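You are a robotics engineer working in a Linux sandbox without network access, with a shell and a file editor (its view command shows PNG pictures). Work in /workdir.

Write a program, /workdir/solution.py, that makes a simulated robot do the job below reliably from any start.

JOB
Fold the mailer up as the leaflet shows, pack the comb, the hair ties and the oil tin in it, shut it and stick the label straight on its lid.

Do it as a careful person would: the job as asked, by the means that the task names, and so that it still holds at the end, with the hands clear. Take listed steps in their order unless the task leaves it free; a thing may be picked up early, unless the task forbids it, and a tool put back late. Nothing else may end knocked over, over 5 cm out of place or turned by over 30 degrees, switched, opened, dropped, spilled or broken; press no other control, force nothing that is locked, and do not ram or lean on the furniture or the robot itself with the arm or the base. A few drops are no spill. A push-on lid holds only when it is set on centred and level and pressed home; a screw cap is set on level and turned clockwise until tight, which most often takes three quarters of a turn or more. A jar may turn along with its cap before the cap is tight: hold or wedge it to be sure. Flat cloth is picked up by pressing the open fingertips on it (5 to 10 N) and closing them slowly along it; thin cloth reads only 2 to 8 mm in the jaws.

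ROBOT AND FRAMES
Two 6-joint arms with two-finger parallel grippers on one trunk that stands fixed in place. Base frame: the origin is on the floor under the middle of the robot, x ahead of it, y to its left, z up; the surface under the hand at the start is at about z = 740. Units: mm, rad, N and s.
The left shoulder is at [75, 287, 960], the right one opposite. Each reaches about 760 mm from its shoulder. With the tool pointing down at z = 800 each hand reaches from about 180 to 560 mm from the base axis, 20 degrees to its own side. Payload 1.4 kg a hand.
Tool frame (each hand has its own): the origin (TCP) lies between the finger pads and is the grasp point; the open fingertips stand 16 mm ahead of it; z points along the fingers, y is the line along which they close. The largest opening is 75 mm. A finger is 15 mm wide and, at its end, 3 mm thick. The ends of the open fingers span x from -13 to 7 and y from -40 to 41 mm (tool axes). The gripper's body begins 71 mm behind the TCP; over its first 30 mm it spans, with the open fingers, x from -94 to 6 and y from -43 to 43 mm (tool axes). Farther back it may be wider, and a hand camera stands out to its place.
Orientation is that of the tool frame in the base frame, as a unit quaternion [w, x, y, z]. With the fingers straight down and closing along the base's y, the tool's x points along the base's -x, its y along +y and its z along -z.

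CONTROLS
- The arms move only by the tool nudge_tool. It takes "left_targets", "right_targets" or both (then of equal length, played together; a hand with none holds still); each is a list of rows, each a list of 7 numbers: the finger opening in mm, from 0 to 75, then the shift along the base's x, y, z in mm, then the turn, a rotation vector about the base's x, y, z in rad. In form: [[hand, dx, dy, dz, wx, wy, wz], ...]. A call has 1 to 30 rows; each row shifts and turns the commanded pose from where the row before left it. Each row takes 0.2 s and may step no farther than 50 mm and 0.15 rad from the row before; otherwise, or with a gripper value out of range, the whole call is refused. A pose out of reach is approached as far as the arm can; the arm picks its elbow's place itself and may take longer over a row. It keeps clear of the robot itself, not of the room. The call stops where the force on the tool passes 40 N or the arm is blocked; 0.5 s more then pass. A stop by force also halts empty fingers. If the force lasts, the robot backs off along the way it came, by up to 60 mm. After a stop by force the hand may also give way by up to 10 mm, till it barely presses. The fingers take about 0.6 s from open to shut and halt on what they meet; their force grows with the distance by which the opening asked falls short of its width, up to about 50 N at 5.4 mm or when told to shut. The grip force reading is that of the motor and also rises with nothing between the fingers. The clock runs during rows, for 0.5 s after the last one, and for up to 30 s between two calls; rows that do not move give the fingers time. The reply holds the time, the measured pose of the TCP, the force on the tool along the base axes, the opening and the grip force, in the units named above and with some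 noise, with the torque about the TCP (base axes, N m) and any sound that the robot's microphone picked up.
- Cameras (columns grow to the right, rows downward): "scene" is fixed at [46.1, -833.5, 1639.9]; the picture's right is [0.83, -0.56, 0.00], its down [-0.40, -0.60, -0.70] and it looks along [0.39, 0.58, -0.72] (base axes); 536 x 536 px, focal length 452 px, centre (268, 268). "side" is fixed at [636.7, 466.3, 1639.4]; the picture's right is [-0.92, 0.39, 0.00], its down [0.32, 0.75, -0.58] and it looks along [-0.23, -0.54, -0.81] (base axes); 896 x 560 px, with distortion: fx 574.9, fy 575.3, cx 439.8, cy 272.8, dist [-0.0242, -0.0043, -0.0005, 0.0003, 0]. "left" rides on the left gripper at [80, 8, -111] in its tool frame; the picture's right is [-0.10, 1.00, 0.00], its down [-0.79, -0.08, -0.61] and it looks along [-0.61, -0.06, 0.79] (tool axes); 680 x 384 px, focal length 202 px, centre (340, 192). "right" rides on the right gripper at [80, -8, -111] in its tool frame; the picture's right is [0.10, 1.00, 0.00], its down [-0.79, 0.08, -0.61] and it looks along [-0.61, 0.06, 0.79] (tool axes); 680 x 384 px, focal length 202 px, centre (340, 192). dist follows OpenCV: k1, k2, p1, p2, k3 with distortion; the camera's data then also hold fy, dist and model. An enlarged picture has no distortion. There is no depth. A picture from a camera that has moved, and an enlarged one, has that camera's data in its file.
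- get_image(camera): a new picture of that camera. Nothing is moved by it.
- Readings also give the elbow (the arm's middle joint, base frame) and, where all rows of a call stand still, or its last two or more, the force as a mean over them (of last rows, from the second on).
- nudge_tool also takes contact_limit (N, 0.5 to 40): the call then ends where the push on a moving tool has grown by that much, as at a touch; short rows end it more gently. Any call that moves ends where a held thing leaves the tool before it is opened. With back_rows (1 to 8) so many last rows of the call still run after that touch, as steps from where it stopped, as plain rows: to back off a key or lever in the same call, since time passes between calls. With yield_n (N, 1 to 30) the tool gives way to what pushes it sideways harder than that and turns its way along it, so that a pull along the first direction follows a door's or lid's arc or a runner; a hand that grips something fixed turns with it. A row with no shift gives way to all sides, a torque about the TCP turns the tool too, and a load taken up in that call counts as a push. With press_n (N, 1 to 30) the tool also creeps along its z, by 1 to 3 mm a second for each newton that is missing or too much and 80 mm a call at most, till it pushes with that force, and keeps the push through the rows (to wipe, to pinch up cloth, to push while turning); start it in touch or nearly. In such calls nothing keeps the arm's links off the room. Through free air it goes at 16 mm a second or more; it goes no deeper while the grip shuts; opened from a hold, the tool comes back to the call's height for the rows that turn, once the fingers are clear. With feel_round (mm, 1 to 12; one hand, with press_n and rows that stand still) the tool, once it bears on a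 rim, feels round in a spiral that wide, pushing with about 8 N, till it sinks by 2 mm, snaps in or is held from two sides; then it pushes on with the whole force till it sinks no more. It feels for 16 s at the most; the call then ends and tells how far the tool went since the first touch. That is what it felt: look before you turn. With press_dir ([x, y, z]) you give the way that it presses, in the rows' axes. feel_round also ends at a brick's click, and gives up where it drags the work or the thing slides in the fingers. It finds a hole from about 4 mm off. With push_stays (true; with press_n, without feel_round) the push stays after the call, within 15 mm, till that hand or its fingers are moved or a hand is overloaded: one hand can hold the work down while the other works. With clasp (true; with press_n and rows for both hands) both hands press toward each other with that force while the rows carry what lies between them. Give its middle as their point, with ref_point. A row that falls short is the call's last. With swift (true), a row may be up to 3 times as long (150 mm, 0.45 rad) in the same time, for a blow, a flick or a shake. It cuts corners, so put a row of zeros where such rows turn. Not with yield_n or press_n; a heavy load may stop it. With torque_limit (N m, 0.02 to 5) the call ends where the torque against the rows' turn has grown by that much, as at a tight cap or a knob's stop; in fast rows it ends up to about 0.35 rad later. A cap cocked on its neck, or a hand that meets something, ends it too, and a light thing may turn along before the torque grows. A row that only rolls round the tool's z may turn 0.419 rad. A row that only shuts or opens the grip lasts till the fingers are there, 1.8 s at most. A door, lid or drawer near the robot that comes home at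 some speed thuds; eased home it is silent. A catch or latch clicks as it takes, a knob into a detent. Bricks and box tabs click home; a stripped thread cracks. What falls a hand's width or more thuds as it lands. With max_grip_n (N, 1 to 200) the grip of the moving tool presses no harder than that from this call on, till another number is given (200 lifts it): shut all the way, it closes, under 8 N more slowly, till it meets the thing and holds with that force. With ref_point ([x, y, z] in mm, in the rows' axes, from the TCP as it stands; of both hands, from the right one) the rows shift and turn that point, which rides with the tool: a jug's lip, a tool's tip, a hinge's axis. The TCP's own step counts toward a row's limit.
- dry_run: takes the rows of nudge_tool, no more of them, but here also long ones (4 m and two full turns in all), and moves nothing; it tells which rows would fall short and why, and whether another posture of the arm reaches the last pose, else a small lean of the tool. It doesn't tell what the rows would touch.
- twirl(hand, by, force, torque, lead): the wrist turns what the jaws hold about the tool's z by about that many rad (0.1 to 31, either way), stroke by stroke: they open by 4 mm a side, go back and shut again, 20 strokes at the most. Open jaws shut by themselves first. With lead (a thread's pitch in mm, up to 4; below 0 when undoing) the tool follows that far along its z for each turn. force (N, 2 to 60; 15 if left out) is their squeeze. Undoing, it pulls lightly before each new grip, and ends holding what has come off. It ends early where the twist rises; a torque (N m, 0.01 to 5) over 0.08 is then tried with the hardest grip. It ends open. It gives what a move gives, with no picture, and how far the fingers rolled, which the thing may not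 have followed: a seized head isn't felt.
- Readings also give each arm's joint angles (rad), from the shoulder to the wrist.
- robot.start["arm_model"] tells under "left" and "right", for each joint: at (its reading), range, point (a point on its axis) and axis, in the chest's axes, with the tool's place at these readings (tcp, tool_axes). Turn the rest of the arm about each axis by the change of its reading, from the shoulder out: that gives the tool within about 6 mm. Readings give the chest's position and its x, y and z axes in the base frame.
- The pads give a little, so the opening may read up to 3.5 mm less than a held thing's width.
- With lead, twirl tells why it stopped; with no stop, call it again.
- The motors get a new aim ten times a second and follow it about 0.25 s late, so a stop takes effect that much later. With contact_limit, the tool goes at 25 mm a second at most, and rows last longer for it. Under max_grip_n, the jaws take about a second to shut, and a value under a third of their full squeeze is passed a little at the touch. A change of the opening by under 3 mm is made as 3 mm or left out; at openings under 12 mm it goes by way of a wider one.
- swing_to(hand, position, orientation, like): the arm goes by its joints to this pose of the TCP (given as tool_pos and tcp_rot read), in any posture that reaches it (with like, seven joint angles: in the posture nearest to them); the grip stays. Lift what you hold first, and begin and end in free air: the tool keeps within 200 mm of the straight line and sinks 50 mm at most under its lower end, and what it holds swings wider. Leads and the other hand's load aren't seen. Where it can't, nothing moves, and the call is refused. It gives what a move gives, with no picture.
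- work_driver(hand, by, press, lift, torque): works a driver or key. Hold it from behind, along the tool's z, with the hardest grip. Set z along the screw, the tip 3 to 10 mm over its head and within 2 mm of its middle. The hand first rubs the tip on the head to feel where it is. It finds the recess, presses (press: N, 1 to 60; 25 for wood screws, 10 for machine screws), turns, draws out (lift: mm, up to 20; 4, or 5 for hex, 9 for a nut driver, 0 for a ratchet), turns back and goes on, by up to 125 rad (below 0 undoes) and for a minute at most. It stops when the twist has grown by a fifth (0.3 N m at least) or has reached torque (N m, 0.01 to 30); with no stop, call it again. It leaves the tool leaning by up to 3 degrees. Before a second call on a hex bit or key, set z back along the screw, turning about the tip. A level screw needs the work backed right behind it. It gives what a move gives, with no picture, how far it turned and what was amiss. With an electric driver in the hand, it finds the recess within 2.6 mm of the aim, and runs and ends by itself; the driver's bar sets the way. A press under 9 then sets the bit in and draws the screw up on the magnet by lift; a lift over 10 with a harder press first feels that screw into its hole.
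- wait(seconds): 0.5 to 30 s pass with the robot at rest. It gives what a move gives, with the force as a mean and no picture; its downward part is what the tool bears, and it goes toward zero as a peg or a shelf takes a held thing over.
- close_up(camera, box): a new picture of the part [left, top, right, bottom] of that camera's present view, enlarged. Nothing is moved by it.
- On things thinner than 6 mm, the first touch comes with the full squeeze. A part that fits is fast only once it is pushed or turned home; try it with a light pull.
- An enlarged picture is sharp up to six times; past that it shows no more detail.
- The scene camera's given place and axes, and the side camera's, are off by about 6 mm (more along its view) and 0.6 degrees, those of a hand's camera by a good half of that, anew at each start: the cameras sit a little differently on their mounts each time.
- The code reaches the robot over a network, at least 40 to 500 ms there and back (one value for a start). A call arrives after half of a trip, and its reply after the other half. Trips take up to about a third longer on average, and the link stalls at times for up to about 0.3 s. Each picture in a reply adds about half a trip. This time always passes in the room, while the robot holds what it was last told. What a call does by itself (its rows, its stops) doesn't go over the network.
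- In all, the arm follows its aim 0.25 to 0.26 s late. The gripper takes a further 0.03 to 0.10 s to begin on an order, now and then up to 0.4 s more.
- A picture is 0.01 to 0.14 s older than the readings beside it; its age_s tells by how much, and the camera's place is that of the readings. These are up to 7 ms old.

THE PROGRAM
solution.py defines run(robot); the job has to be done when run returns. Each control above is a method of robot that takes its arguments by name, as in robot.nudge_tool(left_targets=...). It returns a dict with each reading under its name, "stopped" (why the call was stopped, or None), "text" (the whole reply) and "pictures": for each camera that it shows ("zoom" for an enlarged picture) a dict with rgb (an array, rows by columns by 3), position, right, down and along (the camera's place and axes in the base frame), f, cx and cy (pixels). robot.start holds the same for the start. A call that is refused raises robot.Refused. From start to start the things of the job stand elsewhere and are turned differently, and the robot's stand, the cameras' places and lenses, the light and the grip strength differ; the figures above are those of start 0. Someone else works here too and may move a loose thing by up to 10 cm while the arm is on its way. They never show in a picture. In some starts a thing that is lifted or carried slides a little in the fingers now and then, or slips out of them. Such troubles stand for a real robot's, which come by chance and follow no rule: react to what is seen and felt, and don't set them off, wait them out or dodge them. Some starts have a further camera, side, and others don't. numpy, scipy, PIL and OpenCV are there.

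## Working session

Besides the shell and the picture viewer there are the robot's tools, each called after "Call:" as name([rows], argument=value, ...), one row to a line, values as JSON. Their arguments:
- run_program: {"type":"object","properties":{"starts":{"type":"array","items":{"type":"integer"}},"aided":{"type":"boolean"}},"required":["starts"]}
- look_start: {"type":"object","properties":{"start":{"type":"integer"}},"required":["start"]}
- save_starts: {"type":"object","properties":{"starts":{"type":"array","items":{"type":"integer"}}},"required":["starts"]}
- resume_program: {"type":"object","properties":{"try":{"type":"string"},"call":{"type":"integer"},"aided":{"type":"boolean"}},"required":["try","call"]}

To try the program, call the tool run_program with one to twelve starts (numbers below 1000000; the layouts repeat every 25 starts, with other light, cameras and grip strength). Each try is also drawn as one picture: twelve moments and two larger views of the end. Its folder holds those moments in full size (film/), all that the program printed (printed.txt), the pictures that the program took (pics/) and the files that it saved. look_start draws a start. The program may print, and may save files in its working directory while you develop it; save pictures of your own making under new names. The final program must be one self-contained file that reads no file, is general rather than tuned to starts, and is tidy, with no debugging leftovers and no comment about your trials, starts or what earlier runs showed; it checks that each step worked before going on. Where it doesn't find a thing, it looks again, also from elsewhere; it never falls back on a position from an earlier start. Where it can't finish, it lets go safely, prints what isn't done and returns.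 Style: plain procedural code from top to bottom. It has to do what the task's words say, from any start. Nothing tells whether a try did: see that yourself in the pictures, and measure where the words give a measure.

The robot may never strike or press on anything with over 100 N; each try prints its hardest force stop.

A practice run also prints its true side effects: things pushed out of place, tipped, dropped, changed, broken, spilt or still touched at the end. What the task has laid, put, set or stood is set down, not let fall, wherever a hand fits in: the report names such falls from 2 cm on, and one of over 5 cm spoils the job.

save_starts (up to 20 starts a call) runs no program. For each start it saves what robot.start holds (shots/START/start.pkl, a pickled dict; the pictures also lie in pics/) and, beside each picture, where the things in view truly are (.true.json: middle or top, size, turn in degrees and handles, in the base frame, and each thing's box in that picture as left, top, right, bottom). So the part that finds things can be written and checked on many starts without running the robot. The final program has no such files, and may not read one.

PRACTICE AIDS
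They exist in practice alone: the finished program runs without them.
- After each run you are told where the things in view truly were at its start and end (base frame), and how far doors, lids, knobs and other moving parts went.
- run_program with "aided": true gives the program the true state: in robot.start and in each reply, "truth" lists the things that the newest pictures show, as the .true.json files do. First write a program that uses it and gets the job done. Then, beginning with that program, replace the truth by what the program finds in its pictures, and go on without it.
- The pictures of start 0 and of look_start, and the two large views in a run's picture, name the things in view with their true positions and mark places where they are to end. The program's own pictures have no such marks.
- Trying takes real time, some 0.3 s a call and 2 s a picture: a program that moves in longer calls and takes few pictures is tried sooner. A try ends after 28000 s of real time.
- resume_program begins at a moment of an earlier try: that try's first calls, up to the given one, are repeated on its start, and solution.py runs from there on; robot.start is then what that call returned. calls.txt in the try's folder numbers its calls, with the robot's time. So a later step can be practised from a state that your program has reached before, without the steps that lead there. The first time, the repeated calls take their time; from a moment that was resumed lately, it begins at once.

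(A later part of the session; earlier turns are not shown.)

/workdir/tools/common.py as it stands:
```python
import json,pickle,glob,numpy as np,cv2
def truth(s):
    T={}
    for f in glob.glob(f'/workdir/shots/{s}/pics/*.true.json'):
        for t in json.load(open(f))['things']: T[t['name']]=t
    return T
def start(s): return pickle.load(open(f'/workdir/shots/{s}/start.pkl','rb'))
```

```bash
cd /workdir && for b in j1.py j2.py j3.py j4.py main.py dbg.py mot.py see.py goods.py; do diff old/dev_094/$b dev/$b > /tmp/d_$b.txt || { echo "=== $b"; cat /tmp/d_$b.txt; }; done
```

```text
=== j2.py
209c209
<     """Presses on the side's top until its tabs click home."""
---
>     """Presses the side's top home; once more, farther in, if the fingertip has slid out toward its edge."""
211,213c211,217
<     def top(z,force=0): return hand(F,(91,y,z),Rx(18)@lean(180,35),toward(-70),push=(0,0,-force))
<     move(15,0,**{h:top(95)}); move(8,2,**{h:top(76)}); move(3,2,**{h:[top(70,1),top(68,17)]}); rep('pressed',h); hold(2)
<     move(8,1,**{h:[top(70),top(110)]})
---
>     def top(z,force=0,x=91): return hand(F,(x,y,z),Rx(18)@lean(180,35),toward(-70),push=(-0.15*force,0,-force))
>     move(15,0,**{h:top(95)})
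>     for x in (91,88):
>         move(8,2,**{h:top(76,0,x)}); move(3,2,**{h:[top(70,1,x),top(68,18,x)]}); rep('pressed',h); hold(2)
>         slid=pt(np.linalg.inv(F)@here(h),TIP)[0]>93; move(8,0,**{h:top(70,0,x)})
>         if not slid: break
>     move(8,1,**{h:top(110)})
=== j3.py
3,5c3,9
< def packed(name):
<     """Whether the left camera, over the mailer, sees this thing on its floor."""
<     length,breadth,height=SIZES[name]; floor=pt(S['B'],np.mgrid[-88:88:2,-58:58:2,height+3:height+4][...,0].transpose(1,2,0))
---
> def over_floor(x,y,z,roll=0,w=None,push=0,yaw=0):
>     """The left hand's waypoint over a point of the mailer's floor, with its fingers closing across the mailer."""
>     return dict(hand(S['B']@T(Rz(yaw),(x,y,0)),(2,0,z),Rx(-roll)@lean(0,TILTS[0]),toward(180),push=(0,0,-push)),w=w)
> def packed(name,x):
>     """Takes the left hand up out of the mailer and looks in. Gives this thing's x, y and yaw on the floor, or None if it is not there."""
>     move(15,2,left=[over_floor(x,-5,80),over_floor(-45,-5,130,w=75)])
>     length,breadth,height=SIZES[name]; grid=np.mgrid[-88:88:2,-58:58:2,height+3:height+4][...,0].T; floor=pt(S['B'],grid)
8,9c12,30
<     share=sample(mask.astype('f4'),project(shot,floor)[0]).sum()*4/length/breadth; say('PACKED',name,share*100)
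<     return share>0.25
---
>     seen=(sample(mask.astype('f4'),project(shot,floor)[0])>0.5).astype('u1'); say('PACKED',name,seen.sum()*400/length/breadth)
>     if seen.sum()*4<0.25*length*breadth: return None
>     outlines=cv2.findContours(cv2.morphologyEx(seen,cv2.MORPH_CLOSE,disc(1)),cv2.RETR_EXTERNAL,cv2.CHAIN_APPROX_NONE)[0]
>     middle,_,yaw=cv2.minAreaRect(max(outlines,key=cv2.contourArea))
>     say('FLOOR',grid[0,0,:2]+2*A(middle),(yaw+45)%90-45,2*A(_)); goods_truth(name) #dbg
>     return *(grid[0,0,:2]+2*A(middle)),0 if name=='oil tin' else (yaw+45)%90-45
> def take_again(name):
>     """Takes hold again of a thing that has slipped from the fingers into the mailer, and lifts it a little. Tells whether it is held."""
>     x,w=GOODS[name][1][0],SIZES[name][1]+10
>     for _ in range(3):
>         place=packed(name,x)
>         if place is None: return False
>         x,y,yaw=np.clip(place,(-52,w/2-54,-20),(52,22,20)); roll=np.interp(y,(-15,3,20),(6,0,-10))
>         move(12,2,left=[over_floor(x,-5,85,w=w),over_floor(x,y,40,roll,yaw=yaw)]); trim('left',tries=2)
>         move(5,2,left=over_floor(x,y,10,roll,yaw=yaw)); rep('round','left'); grip('left',0,15,6); rep('again','left')
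>         if not holds_thing(name): grip('left',w,200,2)
>         move(8,1,left=over_floor(x,y,36,roll,yaw=yaw))
>         if ARM['left']['w']==0 and holds_thing(name): return True
>     return False
13d33
<     def at(y,z,roll,w=None,push=0,x=x): return dict(hand(S['B'],(x+2,y,z),Rx(-roll)@lean(0,TILTS[0]),toward(180),push=(0,0,-push)),w=w)
15c35
<     swing(2,left=at(-15,60,0,x=beside)); ARM[h]['load']=[]; look()
---
>     swing(2,left=over_floor(beside,-15,60)); ARM[h]['load']=[]; look()
17,18c37,41
<     move(18,1,left=[at(-15,95,0,x=beside),at(-5,92,0),at(-5,75,0),at(y,40,roll)]); move(5,2,left=[at(y,12,roll),at(y,10,roll,push=2)]); rep('set',h)
<     grip(h,breadth+7,200,2); move(6,1,left=at(y,32,roll))
---
>     if OPT.get('drop') and not S.get('dropped'+name): S['dropped'+name]=1; xd=x-np.random.default_rng(S.get('calls',0)).random()*(x+75-length/3); say('DROP at',xd); move(18,0,left=[over_floor(beside,-15,95),over_floor(xd,-7,92)]); grip(h,75,200,1); grip(h,0,200,2); beside=xd #dbg
>     move(18,1,left=[over_floor(beside,-15,95),over_floor(x,-5,92),over_floor(x,-5,75),over_floor(x,y,40,roll)])
>     if width(h)>8 or take_again(name):
>         move(8,0,left=over_floor(x,y,40,roll)); move(5,2,left=[over_floor(x,y,12,roll),over_floor(x,y,10,roll,push=2)]); rep('set',h)
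>         grip(h,breadth+7,200,2); move(6,1,left=over_floor(x,y,32,roll))
20,22c43,45
<         move(8,3,left=at(-26,32,8,0)); move(6,1,left=at(-26,11,8)); move(5,2,left=[at(-16,11,4),at(20,11,-10)]); rep('pushed',h); move(8,0,left=at(5,25,-5))
<     move(15,2,left=[at(-5,80,0),at(-5,130,0,75)])
<     return packed(name)
---
>         move(8,3,left=over_floor(x,-26,32,8,0)); move(6,1,left=over_floor(x,-26,11,8))
>         move(5,2,left=[over_floor(x,-16,11,4),over_floor(x,20,11,-10)]); rep('pushed',h); move(8,0,left=over_floor(x,5,25,-5))
>     return packed(name,x) is not None
```

```bash
cd /workdir && cat dev/j1.py
```

```text
GOODS={'comb':(560,(0,3),0),'hair ties':(340,(30,-13),5),'oil tin':(440,(-42,-14),6)}
def footprint(name,F):
    """Points that fill a thing's outline on the table."""
    length,breadth,_=SIZES[name]; grid=np.mgrid[-1:1:9j,-1:1:5j].reshape(2,-1).T
    if name=='oil tin': grid=grid/np.maximum(np.linalg.norm(grid,axis=1,keepdims=True),1)
    return pt(F,np.c_[grid*(length,breadth)/2,0*grid[:,0]])[:,:2]
def elbow_room(name,F):
    """How far a thing at F would lie from the other goods and from the mailer."""
    others=[footprint(other,G) for other,G in S['goods'].items() if other!=name]
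    card=[pt(M,np.c_[RIM,0*RIM_PANEL][RIM_PANEL==k])[:,:2] for k,M in enumerate(panel_frames(S['B'],S['bends']))]
    return cdist(footprint(name,F),np.vstack(others+card)).min()
def radial(h,F): return heading(F[:3,3]-ARM[h]['pt'][0])
def round_thing(F,tilt,z=7,w=75): return hand(F,(2,0,z),lean(0,tilt),toward(180),w)
def grasp(name,F,tilts):
    """The thing's frame, turned away from the left arm, and the first of these tilts at which that arm can take it; or None."""
    if name=='oil tin': F=station(*F[:2,3],radial('left',F))
    elif F[:3,0]@toward(radial('left',F))<0: F=F@T(Rz(180))
    return next(((F,tilt) for tilt in tilts if reachable('left',round_thing(F,tilt),round_thing(F,tilt,80))),None)
def holds_thing(name): return abs(width('left')-SIZES[name][1]+1.5)<6
def take_up(name,tilts):
    """Lifts one of the goods a little with the left hand. Gives its frame and the hand's tilt, or None if it is out of reach."""
    for _ in range(8):
        plan=grasp(name,S['goods'][name],tilts)
        if plan is None: return None
        swing(3,left=round_thing(*plan,80)); S['goods'][name]=find(name,plan[0]); closer=grasp(name,S['goods'][name],plan[1:])
        if closer is None or np.any(A(offset(plan[0],closer[0]))>15) or gap(here('left'),round_thing(*plan,80)['G'])[0]>30: continue
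        move(12,3,left=[round_thing(*closer,45),round_thing(*closer)]); trim('left')
        if pt(here('left'),TIP)[2]<TABLE+13: grip('left',0,15,6)
        rep('got '+name,'left')
        if holds_thing(name): rise(30,10,'left')
        if holds_thing(name): return closer
        grip('left',75); rise(80,20,'left'); S['goods'][name]=find(name,closer[0])
    raise RuntimeError(f'the {name} will not stay in the hand')
TILTS=(22,10,32,0,40,-15)
def draw_in(name):
    """Draws a thing that lies too far off nearer: with a fingertip behind it, or else by its near end."""
    F=S['goods'][name]; az=radial('left',F); length,breadth,_=SIZES[name]
    if name=='oil tin': F=station(*F[:2,3],az)
    turn=90*round((az-heading(F[:3,0]))/90); F=F@T(Rz(turn)); half=(breadth if turn%180 else length)/2
    def hook(F,tilt,z=6,out=0): return hand(WORLD,pt(F,(half+18+out,0,z-TABLE)),lean(az,tilt),toward(az+90))
    def nip(F,tilt,z=6,_=0): return round_thing(F@T(None,((15 if name=='oil tin' else 9)-half,0,0)),tilt,z+3,None)
    ways=[(hook,tilt) for tilt in (25,38,45,52,58)]+[(nip,tilt) for tilt in (40,45,48,50) if turn%180==0]
    reach,tilt=next(((reach,tilt) for spare in (12,0) for reach,tilt in ways if reachable('left',reach(F,tilt),reach(F,tilt,60),spare=spare)),(None,None))
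    insist(reach,f'the {name} is out of reach')
    def fine(F1): return min(elbow_room(name,between(F,F1,t)) for t in (.3,.6,1))>min(12,elbow_room(name,F)-3)
    ends=[T(None,toward((az+radial('left',F@T(None,(400,0,0))))/2+180+turn)*far)@F for far in (50,80,110,140,170) for turn in (0,-20,20,-40,40)]
    F1=next((F1 for F1 in ends if fine(F1) and grasp(name,T(None,toward(az)*20)@F1,(32,22))),ends[10])
    swing(3,left=dict(reach(F,tilt,60),w=0 if reach is hook else 75)); S['goods'][name]=find(name,F)
    if offset(F,S['goods'][name])[0]>8: return
    move(8,2,left=[reach(F,tilt,25),reach(F,tilt)]); trim('left',tries=2); grip('left',0,15,4); rep('draw %d'%offset(F,F1)[0],'left')
    move(8,2,left=[reach(between(F,F1,t),tilt,6,-10) for t in (0.3,1)]); rep('drawn','left')
    if reach is nip: grip('left',75,200,2)
    move(12,0,left=[reach(F1,tilt,14),reach(F1,tilt,70)]); S['goods'][name]=find(name,F1)
def parked(name):
    F=S['goods'][name]
    fine=footprint(name,F)[:,1].min()>385 and elbow_room(name,F)>14 and grasp(name,F,TILTS[:1])
    return bool(fine) and abs(F[0,3]-GOODS[name][0])<abs(berth(name,TILTS[0])[0,3]-GOODS[name][0])+45
def berth(name,tilt):
    """A free place for a thing, to the left of the work."""
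    places=[station(x,y,yaw) for x in range(315,630,15) for y in (430,455,480) for yaw in (10,35,60)]
    places.sort(key=lambda F:abs(F[0,3]-GOODS[name][0])+2*abs(F[1,3]-450)+heading(F[:3,0]))
    for F in places:
        if footprint(name,F)[:,1].min()>395 and elbow_room(name,F)>24 and grasp(name,F,(tilt,)) and grasp(name,F,TILTS[:1]): return F
    raise RuntimeError(f'there is no room to put the {name} aside')
def put_aside(name,tilt):
    """Carries the thing in the left hand low over the table to a free place."""
    F1=S['goods'][name]=berth(name,tilt)
    move(20,0,left=round_thing(F1,tilt,37,0))
    if not holds_thing(name): grip('left',75); rise(60,20,'left'); S['goods'][name]=find(name); return
    move(8,2,left=round_thing(F1,tilt,6,0)); rep('set '+name,'left'); grip('left',75,200,2); rise(75,25,'left'); S['goods'][name]=find(name,F1)
def park(name):
    for _ in range(6):
        if parked(name): return
        plan=take_up(name,TILTS)
        if plan: put_aside(name,plan[1])
        else: draw_in(name)
    insist(parked(name),f'the {name} is in the way')
def clear_table():
    """Puts the goods aside, within the left hand's reach."""
    tilts={name:(grasp(name,F,TILTS) or (F,90))[1] for name,F in S['goods'].items()}
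    for name in sorted(GOODS,key=lambda name:(tilts[name],-S['goods'][name][1,3])): park(name)
HOLDS=[(s*x,y) for s in (1,-1) for x,y in ((110,20),(110,-20),(195,0),(120,90),(120,-90),(55,180))]+[(0,-90),(0,20),(0,140),(0,215)]
def on_blank(h,B,p,z,push=(0,0,0)): return hand(WORLD,pt(B,(*p,z-TABLE)),lean(90*SIDE[h],15),toward(180+60*SIDE[h]),0,push=push)
def plan_slide(B,B1):
    """A point on the blank for each hand, by which they can slide it from B to B1; or None."""
    path=[between(B,B1,t) for t in np.linspace(0,1,6)]
    tracks={p:A([pt(F,(*p,0)) for F in path]) for p in HOLDS}
    def strain(h,p): return np.abs(np.linalg.norm((tracks[p]-ARM[h]['pt'][0])[:,:2],axis=1)-370).max()
    flat=[p for p in HOLDS if p[1]>-59 or S['bends'].get('front',0)<5]
    fit={h:[p for p in flat if strain(h,p)<150 and reachable(h,*(on_blank(h,F,p,3) for F in (B,B1)))] for h in HANDS}
    pairs=[(a,b) for a in fit['left'] for b in fit['right'] if (tracks[a]-tracks[b])[:,1].min()>140 and math.dist(a,b)>180]
    return min((dict(zip(HANDS,pair)) for pair in pairs),key=lambda holds:sum(strain(*item) for item in holds.items()),default=None)
def off_feeder(B,B1):
    """Whether the flat blank gets from B to B1 without coming nearer to the feeder than it may."""
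    def apart(F): return distance(corners(F,{}),S['blocks'][:1]).min()
    return min(apart(between(B,B1,t)) for t in np.linspace(0.2,1,5))>min(20,apart(B)-2)
def slide(goal):
    """Slides the flat blank to a place under two fingertips, in as many stages as that takes."""
    for _ in range(9):
        B=look(free=HANDS); far,turn=offset(B,goal)
        if far<10 and turn<4: return
        stages=[T(None,(0,aside,0))@between(B,goal,share) for share in (1,.6,.4,.25,.15) for aside in (0,50)[:1+(share<1)] if share*turn<70]
        B1,holds=next(((B1,holds) for B1 in stages if off_feeder(B,B1) and (holds:=plan_slide(B,B1))),(None,None))
        insist(holds,'the blank cannot be slid into place'); say('slide',B[:2,3],heading(B[:3,0]),B1[:2,3],heading(B1[:3,0]),holds)
        def drawn(h,t):
            F,p=between(B,B1,t),holds[h]
            return on_blank(h,F,p,3,3.5*unit(pt(between(B,B1,t+.05),(*p,0))-pt(between(B,B1,t-.05),(*p,0)))-(0,0,5))
        swing(**{h:on_blank(h,B,holds[h],70) for h in HANDS})
        if offset(B,look())[0]>10: continue
        move(12,2,**{h:[on_blank(h,B,holds[h],6),on_blank(h,B,holds[h],3,(0,0,-5))] for h in HANDS})
        move(8,3,**{h:[drawn(h,t) for t in np.linspace(0,1,6)] for h in HANDS})
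        move(15,0,**{h:[on_blank(h,B1,holds[h],4),on_blank(h,B1,holds[h],100)] for h in HANDS}); S['B']=B1; look(reach=18)
    raise RuntimeError('the blank will not slide into place')
def on_table(h,B,points):
    """A place for this hand's work, swung round its arm's foot until the points of the mailer that get pressed on lie well on the table."""
    foot=T(None,ARM[h]['pt'][0]); places=[foot@T(Rz(turn))@np.linalg.inv(foot)@B for turn in sorted(range(-30,31),key=abs)]
    return max(places,key=lambda F:min(22,*pt(np.linalg.inv(S['edge'])@F,[(x,y,0) for x,y in points])[:,0]))
def bench(h,x,y,yaw,*points):
    """A place for this hand to work on the mailer, which is pressed on at its front wall unless other points are given.
    The places toward the left keep away from a feeder that stands close."""
    return on_table(h,station(x,y+(y>0)*np.clip(S['label'][1,3]+285,0,40),yaw),points or [(-58*SIDE[h],-59)])
```

```bash
cd /workdir && cp dev/j3.py old/j3_095.py && cp old/dev_094/j3.py dev/j3.py && echo '{"halt":0}' > opt.json && grep -n "packed" tools/mock.py; python3 tools/log.py 095_start719 | head -70; cat dev/j3.py | sed -n 1,50p
```

```text
52:def packed(n,x): move(15,2,left=[over_floor(x,-5,80),over_floor(-45,-5,130,w=75)]); return -20,-8,10
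== 095_start719
|0/0 finding th |68/88 putting go {115/152 FAILED clear_table there is no room to put the oil tin aside ['clear_table', 'park', 'put_aside', 'berth']} {137/182 FAILED clear_table there is no room to put the oil tin aside ['clear_table', 'park', 'put_aside', 'berth']}
def in_mailer(F):
    x,y,_=pt(np.linalg.inv(S['B']),F[:3,3]); return abs(x)<85 and abs(y)<58
def packed(name):
    """Whether the left camera, over the mailer, sees this thing on its floor."""
    length,breadth,height=SIZES[name]; floor=pt(S['B'],np.mgrid[-88:88:2,-58:58:2,height+3:height+4][...,0].transpose(1,2,0))
    shot=snap('left',floor[[0,-1]][:,[0,-1]],20); mask=colour_masks(shot,name)[0]&(shot['arms']==0)
    if name=='oil tin': mask&=~colour_masks(shot,'hair ties')[0]
    share=sample(mask.astype('f4'),project(shot,floor)[0]).sum()*4/length/breadth; say('PACKED',name,share*100)
    return share>0.25
def set_in(name):
    """Carries the thing in the left hand to the mailer, lifts it over the side and sets it down. Tells whether it is seen to lie there."""
    h='left'; _,(x,y),roll=GOODS[name]; length,breadth,_=SIZES[name]; beside=-128-length/2
    def at(y,z,roll,w=None,push=0,x=x): return dict(hand(S['B'],(x+2,y,z),Rx(-roll)@lean(0,TILTS[0]),toward(180),push=(0,0,-push)),w=w)
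    ARM[h]['load']=[(*(TIP+Ry(TILTS[0])@A(k*(length-breadth)/2,0,0)),breadth/2) for k in (-1,1)]
    swing(2,left=at(-15,60,0,x=beside)); ARM[h]['load']=[]; look()
    if width(h)<8: return False
    move(18,1,left=[at(-15,95,0,x=beside),at(-5,92,0),at(-5,75,0),at(y,40,roll)]); move(5,2,left=[at(y,12,roll),at(y,10,roll,push=2)]); rep('set',h)
    grip(h,breadth+7,200,2); move(6,1,left=at(y,32,roll))
    if name=='comb':
        move(8,3,left=at(-26,32,8,0)); move(6,1,left=at(-26,11,8)); move(5,2,left=[at(-16,11,4),at(20,11,-10)]); rep('pushed',h); move(8,0,left=at(5,25,-5))
    move(15,2,left=[at(-5,80,0),at(-5,130,0,75)])
    return packed(name)
def pack():
    """Puts the goods into the mailer, side by side."""
    bring('right',on_table('left',station(415,25,-50),[(0,-45)])); leave_wall('right'); withdraw('right'); look(free=('right',))
    for name,(_,place,_) in GOODS.items():
        for _ in range(4):
            if in_mailer(S['goods'][name]): break
            if not take_up(name,TILTS[:1]): park(name)
            elif set_in(name): S['goods'][name]=S['B']@T(None,(*place,0)); goods_truth(name)
            else: withdraw('left'); grip('left',75); S['goods'][name]=find(name)
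        insist(in_mailer(S['goods'][name]),f'the {name} is not in the mailer')
UP={'front':90,'back':90}
def crease(h,name,p,z,x,top,seconds):
    """Pinches a panel of the upright lid and bends it about its crease. Tells whether it got hold of it."""
    F=mirror(S['B'],SIDE[h]); own=(name[0],SIDE[h]) if name!='flap' else name; rest=S['bends'].get(own,0)
    lid={**UP,'back':S['bends']['back'],'lid':S['bends'].get('lid',0)}
    def pinch(a,w=0,out=0): return hand(F@panel_frame(name,{**lid,name:a}),A(*p,1.5)-unit(z)*out,z,x,w)
    swing(**{h:pinch(rest,44,55)}); move(10,2,**{h:pinch(rest,44)}); got=1.2<grip(h,0,200,2)<6; rep('pinch',h)
    if got:
        lid={**UP,'lid':-1}; move(9,2,**{h:[pinch(a) for a in np.linspace(rest,top,8)[1:]]}); hold(seconds); rep('held',h)
        rest=0.58*top; move(12,1,**{h:[pinch(a) for a in np.linspace(top,rest,4)[1:]]})
    grip(h,30,200,1); move(14,0,**{h:pinch(rest,30,55)}); rep('off',h)
def flatten_wing(h):
    """Sweeps a half-bent wing round with one finger and squeezes it flat on the lid."""
    F=mirror(S['B'],SIDE[h])
    def finger(a,w,out=0,force=0):
        M=panel_frame(('wing',1),{**UP,'lid':-1,('wing',1):a})
        return hand(F,pt(M,(131,188,-1))+(out,0,0),lean(180,64),toward(0),w,(0,-1,0),M[:3,2]*force)
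    first=min(55,S['bends']['wing',SIDE[h]]-3)
```

```bash
cd /workdir && cat tools/mock.py; cat dev/main.py; sed -n 195,240p dev/j2.py
```

```text
import sys,os; sys.path.insert(0,'/workdir/tools'); os.chdir('/tmp')
from common import *
exec(open('/workdir/old/devbuild.py').read())
np.set_printoptions(suppress=True,linewidth=200,precision=0)
VERB=os.environ.get('V'); W={}
PART=['tip']*10+['body']*3+['stalk']*2+['cam']+['motor']*2+['link']*7
def fresh(): W.update(j=(99,),plat=999,arm=999,link=(999,),block=(999,))
def say(*a):
    if VERB or a[0] in('IK short','route','FAILED') or os.environ.get('S') and a[0]=='slide': print('  ',*a)
def play(tracks,rest=2,**k):
    for h,t in tracks.items():
        a=ARM[h]; Q=A([x[0] for x in t]); m=np.degrees(np.minimum(Q-a['lo'],a['hi']-Q)).min(0)
        W['j']=min(W['j'],(round(m.min()),h[0],int(m.argmin())+1)); g=k.get('max_grip_n',200); who=sys._getframe(2).f_code.co_name
        a.update(q=Q[-1],qd=Q[-1],w=t[-1][1],push=t[-1][2],pivot=t[-1][3])
        if who=='take_up' and t[-1][1]==0: S['w']=SIZES[sys._getframe(2).f_locals['name']][1]
        elif t[-1][1]>3 and h=='left': S['w']=0
        S['r'][h+'_finger_force']=10; S['r'][h+'_width']=max(t[-1][1],50 if g==13 else 2.5,S.get('w',0)*(h=='left')); S['time']+=0.2*(len(t)+rest)/len(tracks)+.7
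        ld=a['load']; a['load']=[]; C,r=spheres(h,Q,a['w']); a['load']=ld; o=OTHER[h]; D,s=spheres(o,ARM[o]['q'][None],ARM[o]['w'])
        W['plat']=min(W['plat'],(distance(C,[PLATFORM])-r).min())
        if len(tracks)==1: W['arm']=min(W['arm'],((np.linalg.norm(C[:,:,None]-D[0],axis=-1)-s).min(-1)-r).min())
        for n,b in [(n,(S['B']@panel_frame(n,S['bends']),(*p[3].min(0),0),(*p[3].max(0),3))) for n,p in PANELS.items()]+[('table',(np.eye(4),(-999,-999,0),(1999,999,740)))]:
            d=(distance(C,[b])-r)[:,10:].min(0); W['link']=min(W['link'],(round(d.min()),h[0],PART[10+d.argmin()],nm(n)))
        for n,b in zip(('feeder','label','leaflet'),S['blocks']):
            d=(distance(C,[b])-r).min(0); W['block']=min(W['block'],(round(d.min()),h[0],PART[d.argmin()],n))
    return True
def rep(tag,h,*a):
    who=sys._getframe(1).f_code.co_name
    if VERB or W['j'][0]<2 or W['plat']<24 or W['arm']<8 or W['block'][0]<10 and 'label' not in who or W['link'][0]<int(os.environ.get('L',-99)):
        print('  %-22s'%(who+':'+tag),h[0],np.degrees(ARM[h]['q']) if VERB else '','j%s plat %d arm %d link %s block %s'%(W['j'],W['plat'],W['arm'],W['link'],W['block']))
    fresh()
GOOD={('front',18):24,('front',48):54,('front',80):88,('back',35):42,('back',78):84,('flap',45):50,('lid',78):91,('flap',80):88}
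def look(expected={},free=(),reach=8):
    for n,(g,_) in expected.items():
        k=n if isinstance(n,str) else n[0]; S['bends'][n]=GOOD.get((k,g),{('wing',45):56,('wing',90):101,('outer',70):90,('outer',85):90}.get((k,g),g))
    S['time']+=1.3; return S['B']
def find(name,near=None,free=()): return near if near is not None else S['goods'][name]
_drag=drag
def drag(h,B1,down=0):
    if os.environ.get('S'): print('  drag',h,B1[:2,3],round(heading(B1[:3,0])))
    _drag(h,B1,down)
def hold(s): S['time']+=s
def trim(*a,**k): pass
def mark(*a): pass
def label_truth(*a): pass
def snaps(*a): return []
def see_label(F): return np.zeros(3),0
def label_roll(F,free): return float(os.environ.get('ROLL',0))*(S.setdefault('rolls',[]).append(1) or len(S['rolls'])==1)
def fold_sides(): S['bends'].update({(n,s):0 for s in (1,-1) for n in ('outer',)}); fold_side('right'); fold_side('left')
def stick_label(): lay_label(); press_label()
def to_end(): S['B']=station(393,-30,-55); S['bends']={**UP,'lid':90,'flap':90,**side_bends(1,90,90,90),**side_bends(-1,90,90,90),**{(n,s):90 for n in ('wing','front ear','back ear') for s in (1,-1)}}
def goods_truth(*a): pass
def packed(n,x): move(15,2,left=[over_floor(x,-5,80),over_floor(-45,-5,130,w=75)]); return -20,-8,10
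def rp(tag,h): rep(tag,h)
_ps=press_side
def press_side(h,y): _ps(h,y); S['clicks']+=2
def init(s):
    class R: start=globals()['start'](s); Refused=KeyError
    S.clear(); setup(R); t=truth(s); P=lambda n:station(*t[n]['centre'][:2],t[n]['yaw']); S['B']=P('mailer'); S['time']=0
    for h in HANDS: q,e=solve(h,REST[h]['G']); ARM[h].update(q=q,qd=q)
    S['edge']={11:station(370,0,45),23:station(277,0,0)}.get(s%25,station(200,0,0)); S['goods']={n:P(n) for n in GOODS}; find_feeder(P('label')); fresh()
if __name__=='__main__':
    names=sys.argv[1].split(';' if ';' in sys.argv[1] else ',')
    for s in map(int,sys.argv[2:]):
        init(s); t0=time.process_time(); print('layout',s)
        try:
            for n in names: eval(n if '(' in n else n+'()')
        except RuntimeError as e: print('  FAILED',e,[f.name for f in traceback.extract_tb(e.__traceback__)][1:])
        if VERB or os.environ.get('S'): print('  cpu %.0f time %.0f'%(time.process_time()-t0,S['time']),[np.r_[F[:2,3],heading(F[:3,0])] for F in S['goods'].values()])
def let_go():
    """Sets down or frees whatever the hands hold or press, and takes them away."""
    for h in HANDS:
        try:
            ARM[h]['load']=[]; resync(h); move(8,0,**{h:way(here(h))})
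            if ARM[h]['w']==0 and width(h)>30: move(8,1,{'contact_limit':12},**{h:way(T(None,(0,0,TABLE+7-pt(here(h),TIP)[2]))@here(h))})
            grip(h,min(75,width(h)+30),200,2); move(12,0,**{h:way(aim(h)@T(None,(0,0,-50)))}); withdraw(h)
        except Exception as trouble: print(f'The {h} hand stays where it is: {trouble}.')
def side_panels(h): return [(name,SIDE[h]) for name in ('back ear','front ear','outer','top','inner')]
STEPS=(('finding the things',survey,(),()),('putting the goods aside',clear_table,(),()),('the front wall',raise_front,(),['front']),('the back wall',raise_back,(),['back']),
       ('the right side',fold_side,['right'],side_panels('right')),('the left side',fold_side,['left'],side_panels('left')),
       ('packing',pack,(),()),('the wings',fold_wings,(),[('wing',1),('wing',-1)]),('shutting the lid',shut,(),['lid','flap']),('laying the label',lay_label,(),()),('pressing the label down',press_label,(),()))
def carry_out(step,arguments,panels):
    """Does a step. If it goes wrong, lets go, looks how its panels now stand and does it once more. Gives the trouble that is left, or None."""
    trouble=None
    for _ in range(2):
        try:
            if trouble and step is not survey: look({name:(S['bends'].get(name,0),20) for name in panels},HANDS,30)
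            step(*arguments); return None
        except Exception as error:
            failed(step.__name__,error)
            trouble=trouble or error; let_go()
    return trouble
def run(robot):
    """Does the whole job, step by step."""
    first=begin(robot,STEPS) #dbg
    #final setup(robot)
    for k,step in enumerate(STEPS):
        if k<first: continue #dbg
        mark(step[0]); trouble=carry_out(*step[1:])
        if trouble: print(f'Stopped: {trouble}. Not done: '+', '.join(name for name,*_ in STEPS[k:])+'.'); return
    withdraw(*HANDS); mark('end')
def lock_side(h):
    """Shuts the hand on the rolled side while it slides down it, which takes the tabs to their slots, and draws them in."""
    F=mirror(look(),SIDE[h]); home=S['clicks']+2
    def astride(w,z,down=0,out=0): return hand(F,(100+out,-20,z),Rx(24)@lean(0,0),Rx(24)@toward(-90),w,(1,0,0),(0,0,-down))
    move(5,1,**{h:astride(45,48)}); rp('a',h)
    move(3,2,**{h:[astride(34,38,3),astride(29,18,3)]}); rp('b',h)
    move(2,3,**{h:[astride(24,13,4),astride(15,11,4),dict(astride(10,11,4),w=0)]}); rp('squeezed',h)
    move(4,2,**{h:[astride(11,14),astride(11,38)]}); rp('up',h); move(3,3,**{h:dict(astride(10,38),w=7.7)})
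    for z,down in ((32,8),(28,14),(24,18),(20,20)):
        if S['clicks']>=home or pt(here(h),TIP)[2]<TABLE+12: break
        move(2,1,**{h:dict(astride(10,z,down),w=7.7)})
    rp('slid %d'%down,h); move(3,1,**{h:way(here(h),7.7)})
    move(6,2,**{h:[astride(24,24,out=7),astride(70,30,out=40)]}); rise(65,15,h); rp('risen',h)
def press_side(h,y):
    """Presses the side's top home; once more, farther in, if the fingertip has slid out toward its edge."""
    F=mirror(S['B'],SIDE[h])
    def top(z,force=0,x=91): return hand(F,(x,y,z),Rx(18)@lean(180,35),toward(-70),push=(-0.15*force,0,-force))
    move(15,0,**{h:top(95)})
    for x in (91,88):
        move(8,2,**{h:top(76,0,x)}); move(3,2,**{h:[top(70,1,x),top(68,18,x)]}); rep('pressed',h); hold(2)
        slid=pt(np.linalg.inv(F)@here(h),TIP)[0]>93; move(8,0,**{h:top(70,0,x)})
        if not slid: break
    move(8,1,**{h:top(110)})
def roll_side(h):
    """Rolls one side over its ears and locks it, while the other hand holds the front wall."""
    s=SIDE[h]; home=S['clicks']+2; sprung={('outer',s):(70,16),('top',s):(55,16),('inner',s):(75,14)}
    if S['bends']['back']<87: right_wall(h); bend('back',85,4)
    if S['bends'].get(('wing',s),0)>3: clear_wing(h); look()
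    for attempt in range(3):
        if attempt: look(sprung)
        if S['bends']['outer',s]>25: curl_again(h)
        else: curl_side(h)
        lock_side(h)
        if S['clicks']>=home: S['bends'].update(side_bends(s,90,90,90)); look()
        else: look(sprung)
        for y in (-20,5,-28) if S['bends']['outer',s]>80 else ():
            press_side(h,y)
            if S['clicks']>=home: break
        if S['clicks']>=home: break
    insist(S['clicks']>=home,f'the {h} side does not lock'); S['bends'].update({'back':90,**side_bends(s,90,90,90)})
    leave_wall(OTHER[h]); withdraw(h); insist(bend(('outer',s),85,12,h)>82,f'the {h} side does not stay locked')
    S['fast'].update({(name,s):90 for name in ('front ear','back ear','outer','top','inner')})
    if len(S['fast'])>5: S['fast'].update(front=90,back=90)
def fold_side(h):
    """Makes the side that is next to this hand."""
    fold_ears(h); roll_side(h)
```

```bash
cd /workdir && sed -i 's/^def packed(n,x).*/def packed(n): return True/' tools/mock.py && grep -n "SIZES=" dev/*.py && ls runs | grep 095 && cat runs/095*719*/printed.txt | cut -c1-220 | head -80
```

```text
dev/goods.py:1:SIZES={'comb':(125,40,16),'hair ties':(75,48,16),'oil tin':(52,52,18),'label':(80,60,75)}
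095_start702
095_start709
095_start713
095_start716
095_start717
095_start719
095_start721
095_start724
Stopped: there is no room to put the oil tin aside. Not done: putting the goods aside, the front wall, the back wall, the right side, the left side, packing, the wings, shutting the lid, laying the label, pressing the la
```

```bash
cd /workdir && for d in runs/095*; do echo $d; grep -a -n "pressed" $d/printed.txt | cut -c1-220; done
```

```text
runs/095_start702
runs/095_start709
runs/095_start713
runs/095_start716
runs/095_start717
runs/095_start719
runs/095_start721
runs/095_start724
```

```bash
cd /workdir && ls runs/095_start719; cat tools/log.py; cat runs/095_start719/log.txt 2>/dev/null | cut -c1-200 | head -90
```

```text
calls.txt
film
film.png
looks.pkl
mark_finding_the_things.pkl
mark_putting_the_goods_aside.pkl
out.txt
pics
printed.txt
solution.py
import sys,glob,re
# usage: log.py run[_startS] [from-regex [to-regex]] ; brief unless a range is given
pat=sys.argv[1]
for d in sorted(glob.glob('/workdir/runs/%s*'%pat)):
    try: L=open(d+'/out.txt').read().split('\n')
    except OSError: continue
    print('==',d.split('/')[-1])
    if len(sys.argv)>2:
        on=False
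        for l in L:
            if not on and re.search(sys.argv[2],l): on=True
            elif on and len(sys.argv)>3 and re.search(sys.argv[3],l): break
            if not on or not l: continue
            m=re.search(r'LOOK\d+ \w+ r\d+ n\d+ s(\S+) b\S+ mv \[(.*?)\] err \[(.*?)\] (.*)',l)
            if m and not m[4] and max(abs(int(v)) for v in (m[2]+' '+m[3]).split())<3: continue
            print(re.sub(r' +',' ',re.sub(r'\[ +','[',l))[:210])
    else:
        o=[]
        for l in L:
            m=re.match(r'(\S+) MARK (.*) cpu (\d+)',l)
            if m: o.append('|%s %s'%(m[1],m[2].replace('the ','')[:10]))
            m=re.search(r'^(\S+) LOOK\d+ \w+ r(\d+) n(\d+) s(\S+) b(\S+) mv \[(.*?)\] err \[(.*?)\]',l)
            if m and (max(abs(int(v)) for v in m[7].split())>3 or float(m[4])<.65): o.append('{%s s%s err %s}'%(m[1].split('/')[0],m[4],','.join(m[7].split())))
            if re.search('FAILED|IK short|STOPPED|LABEL end|out of reach| IN ',l): o.append('{'+re.sub(r' +',' ',l)[:200 if 'FAILED' in l else 60]+'}')
        print(' '.join(o))
```

```bash
cd /workdir && for d in runs/095*; do echo $d; grep -a -h "pressed" $d/*.txt | cut -c1-220; done
```

```text
runs/095_start702
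445/708 pressed r [ 93 -25  64] e [ 2 -5 -4] F [ 5 -1 23] w 0.0 o [-4  4 -1] B [ 0 -2  1] fw=88 lfe=-13 rbe=90 rfe=90 riw=86 row=90 rwt=94
449/716 pressed r [ 88 -23  60] e [ 0 -3 -8] F [ 1  0 17] w 0.0 o [-4  4 -1] B [ 0 -1  1] fw=88 lfe=-13 rbe=90 rfe=90 riw=86 row=90 rwt=94
543/891 pressed l [-93 -20  67] e [-2  0 -1] F [-8 -2 25] w 0.0 o [ 3 -1  0] B [0 1 1] fw=89 lbe=90 lfe=90 liw=86 low=90 lwt=94 rfe=90 riw=86 row=90 rwt=94
runs/095_start709
500/957 pressed r [ 93 -24  64] e [ 2 -4 -4] F [ 4 -1 22] w 0.0 o [-4 -1 -1] B [ 0  2 -1] fw=88 lfe=-13 rbe=90 rfe=90 riw=86 row=90 rwt=94
591/1162 pressed l [-94 -25  65] e [-3 -5 -3] F [-5  0 22] w 0.0 o [ 5 -6 -4] B [0 0 0] fw=90 lbe=90 lfe=90 liw=99 low=90 lwt=81 rfe=90 riw=87 row=90 rwt=93
595/1171 pressed l [-92 -23  65] e [-4 -3 -3] F [-5 -1 22] w 0.0 o [ 5 -6 -4] B [0 0 0] fw=90 lbe=90 lfe=90 liw=86 low=90 lwt=94 rfe=90 riw=87 row=90 rwt=93
runs/095_start713
441/679 pressed r [ 92 -24  64] e [ 1 -4 -4] F [ 5 -1 21] w 0.0 o [-4  0 -1] B [0 1 0] fw=88 lfe=-14 rbe=90 rfe=90 riw=86 row=90 rwt=94
533/845 pressed l [-93 -21  66] e [-2 -1 -2] F [-3 -2 21] w 0.0 o [-1 -2 -1] B [ 1 -1  0] fw=89 lbe=90 lfe=90 liw=86 low=90 lwt=94 rfe=90 riw=87 row=90 rwt=93
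537/853 pressed l [-93 -21  65] e [-5 -1 -3] F [-8 -2 25] w 0.0 o [-1 -2 -1] B [ 1 -1  0] fw=89 lbe=90 lfe=90 liw=86 low=90 lwt=94 rfe=90 riw=87 row=90 rwt=93
runs/095_start716
389/731 pressed r [ 88 -25  61] e [-3 -5 -7] F [ 1  0 17] w 0.0 o [-2 -1 -1] B [1 0 1] fw=88 lfe=-13 rbe=90 rfe=90 riw=86 row=90 rwt=94
482/927 pressed l [-90 -27  65] e [ 1 -7 -3] F [-1  0 20] w 0.0 o [ 2 -4 -2] B [1 1 0] fw=88 lbe=90 lfe=90 liw=89 low=90 lwt=90 rfe=90 riw=86 row=90 rwt=93
runs/095_start717
436/788 pressed r [ 92 -26  63] e [ 1 -6 -5] F [ 2 -1 20] w 0.0 o [-1  0  0] B [ 0  0 -1] fw=88 lfe=-14 rbe=90 rfe=90 riw=88 row=90 rwt=92
531/982 pressed l [-91 -28  64] e [ 0 -8 -4] F [-3  0 20] w 0.0 o [ 6 -6 -5] B [0 1 0] fw=89 lbe=90 lfe=90 liw=86 low=90 lwt=94 rfe=90 riw=88 row=90 rwt=92
runs/095_start719
runs/095_start721
464/810 pressed r [ 90 -27  62] e [-1 -7 -6] F [ 1  1 19] w 0.0 o [-3 -7 -2] B [0 0 0] fw=89 lfe=-16 rbe=90 rfe=90 riw=86 row=90 rwt=94
560/1000 pressed l [-148  -84    5] e [-57 -64 -63] F [-1 -1  2] w 0.0 o [ 4 -7 -4] B [0 1 0] fw=90 lfe=90 liw=96 low=90 lwt=83 rbe=90 rfe=90 riw=87 row=90 rwt=93
564/1008 pressed l [-146  -80    4] e [-58 -60 -64] F [-1  0  1] w 0.0 o [ 4 -6 -4] B [0 1 0] fw=90 lfe=90 liw=96 low=90 lwt=83 rbe=90 rfe=90 riw=87 row=90 rwt=93
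runs/095_start724
493/766 pressed r [ 93 -25  65] e [ 2 -5 -3] F [ 4 -1 21] w 0.0 o [-1 -4  0] B [1 0 1] fw=88 lfe=-13 rbe=90 rfe=90 riw=99 row=90 rwt=80
584/936 pressed l [-88 -30  62] e [  3 -10  -6] F [ 1  1 17] w 0.0 o [ 3 -3  0] B [1 1 0] fw=89 lbe=90 lfe=90 liw=86 low=90 lwt=95 rfe=90 riw=99 row=90 rwt=81
```

```bash
cd /workdir && python3 tools/log.py 095_start721 'MARK the left side' 'MARK packing' | tail -22; python3 tools/log.py 095_start719 'MARK putting' | head -50
```

```text
514/920 held l [-60 -40 38] e [6 -7 2] F [-3 -1 0] w 0.0 o [4 -7 -4] B [0 0 0] fw=89 lbe=88 lfe=154 rbe=90 rfe=90 riw=87 row=90 rwt=93
516/924 off l [-134 -23 47] e [2 0 0] F [1 2 -1] w 0.0 o [4 -7 -4] B [0 0 0] fw=89 lbe=88 lfe=91 rfe=90 riw=87 row=90 rwt=93
521/928 LOOK46 scrilesi r8 n777 s0.84 b1.0 mv [0 0 0] err [0 -1 0] frontE- 182(1)/91
531/953 tipped r [67 -58 47] e [3 -1 -1] F [-2 2 -1] w 2.5 o [1 1 -1] B [0 3 0] bw=88 fw=89 rbe=90 rfe=90 riw=87 row=90 rwt=93
532/955 under l [-219 -24 18] e [2 0 0] F [-1 0 2] w 12.0 o [3 -1 -2] B [0 3 0] bw=88 fw=89 rbe=90 rfe=90 riw=87 row=90 rwt=93
533/957 down l [-220 -24 16] e [0 0 -2] F [-3 0 1] w 11.8 o [5 -6 -3] B [0 0 0] bw=88 fw=89 liw=6 low=11 lwt=7 rbe=90 rfe=90 riw=87 row=90 rwt=93
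537/957 LOOK48 scrilesi r8 n689 s0.83 b1.0 mv [1 -1 1] err [1 -1 0] outer- 12(0)/11 top- 5(3)/7 inner- 7(3)/6
539/969 curled l [-92 -28 48] e [-7 -2 -1] F [0 1 4] w 65.8 o [5 -6 -4] B [-1 1 0] fw=89 lbe=90 lfe=91 liw=26 low=90 lwt=99 rfe=90 riw=87 row=90 rwt=93
543/969 LOOK49 scrilesi r8 n763 s0.89 b1.0 mv [0 0 0] err [1 0 0] top- 64(2)/99 inner- 65(3)/26
544/972 TEXT ['left hand out of reach, approached as far as the arm can: row 1 (row 1: the arm would meet the other arm; short by 5.0 mm and 0.017 rad)']
545/974 TEXT ['left hand out of reach, approached as far as the arm can: row 1 (row 1: the arm would meet the other arm; short by 11.0 mm and 0.017 rad)']
546/975 a -82,-26,47 e -4,-6,-1 F -1,-2,2 w 44.8 0.2 B -1,0,0 fw=89 liw=26 low=90 lwt=98
547/979 b -87,-26,12 e -2,-6,-6 F 1,1,8 w 29.4 3.4 B -1,0,0 fw=89 liw=61 low=90 lwt=99
548/982 squeezed -96,-25,13 e -1,-5,2 F 4,2,5 w 8.4 52.1 B 0,0,0 fw=89 liw=109 low=90 lwt=72
549/984 TEXT ['heard: click, click']
549/984 up -98,-28,34 e -3,-8,-4 F 1,0,-3 w 11.5 0.6 B -1,-1,0 fw=89 liw=97 low=90 lwt=82
550/986 slid 8 -97,-29,35 e -2,-9,-3 F 2,0,-1 w 9.2 11.6 B -2,0,0 fw=89 liw=98 low=90 lwt=82
553/992 risen -113,-28,92 e -8,-8,-3 F 0,-1,-1 w 70.3 0.0 B -2,0,0 fw=90 liw=96 low=90 lwt=83
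557/992 LOOK50 scrilesi r8 n676 s0.81 b1.0 mv [-2 -1 0] err [0 -1 0] top- 90(3)/83 inner- 90(3)/96
560/1000 pressed l [-148 -84 5] e [-57 -64 -63] F [-1 -1 2] w 0.0 o [4 -7 -4] B [0 1 0] fw=90 lfe=90 liw=96 low=90 lwt=83 rbe=90 rfe=90 riw=87 row=90 rwt=93
564/1008 pressed l [-146 -80 4] e [-58 -60 -64] F [-1 0 1] w 0.0 o [4 -6 -4] B [0 1 0] fw=90 lfe=90 liw=96 low=90 lwt=83 rbe=90 rfe=90 riw=87 row=90 rwt=93
576/1025 LOOK51 scrilesi r8 n905 s0.81 b1.0 mv [0 1 0] err [0 0 0] outer- 91(0)
== 095_start719
68/88 MARK putting the goods aside cpu 9 02:02:36
73/95 FOUND comb [543. 324.] 117 mis 3.5 err [8 2 180] pic 51
78/106 got comb l [-421 223 9] e [0 0 2] F [0 -2 -1] w 39.2 o [1 1 3] B [0 0 0] 
81/112 set comb l [-554 235 8] e [0 -2 2] F [0 0 4] w 39.2 o [1 2 3] B [0 0 0] 
87/115 FOUND comb [541.3 443.9] 9 mis 2.7 err [-3 -9 -1] pic 55
92/119 FOUND hair ties [354.1 296.5] 179 mis 2.3 err [-1 3 -1] pic 59
96/129 got hair ties l [-396 36 7] e [1 1 0] F [1 1 0] w 47.0 o [2 2 4] B [0 0 0] 
99/134 set hair ties l [-557 26 7] e [0 -1 1] F [0 1 4] w 47.0 o [2 2 4] B [0 0 0] 
105/137 FOUND hair ties [343.4 453.6] 10 mis 2.1 err [-3 3 -180] pic 63
110/142 FOUND oil tin [492.6 174.5] 150 mis 0.8 err [2 -1 163] pic 67
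114/151 got oil tin l [-274 171 6] e [-1 -1 -1] F [1 0 4] w 51.5 o [2 3 5] B [0 0 0] 
115/152 FAILED clear_table there is no room to put the oil tin aside ['clear_table', 'park', 'put_aside', 'berth']
133/173 FOUND oil tin [494.4 175.7] 157 mis 0.9 err [2 -1 170] pic 75
136/181 got oil tin l [-274 174 7] e [0 1 0] F [0 0 0] w 51.5 o [0 0 -3] B [0 0 0] 
137/182 FAILED clear_table there is no room to put the oil tin aside ['clear_table', 'park', 'put_aside', 'berth']
```

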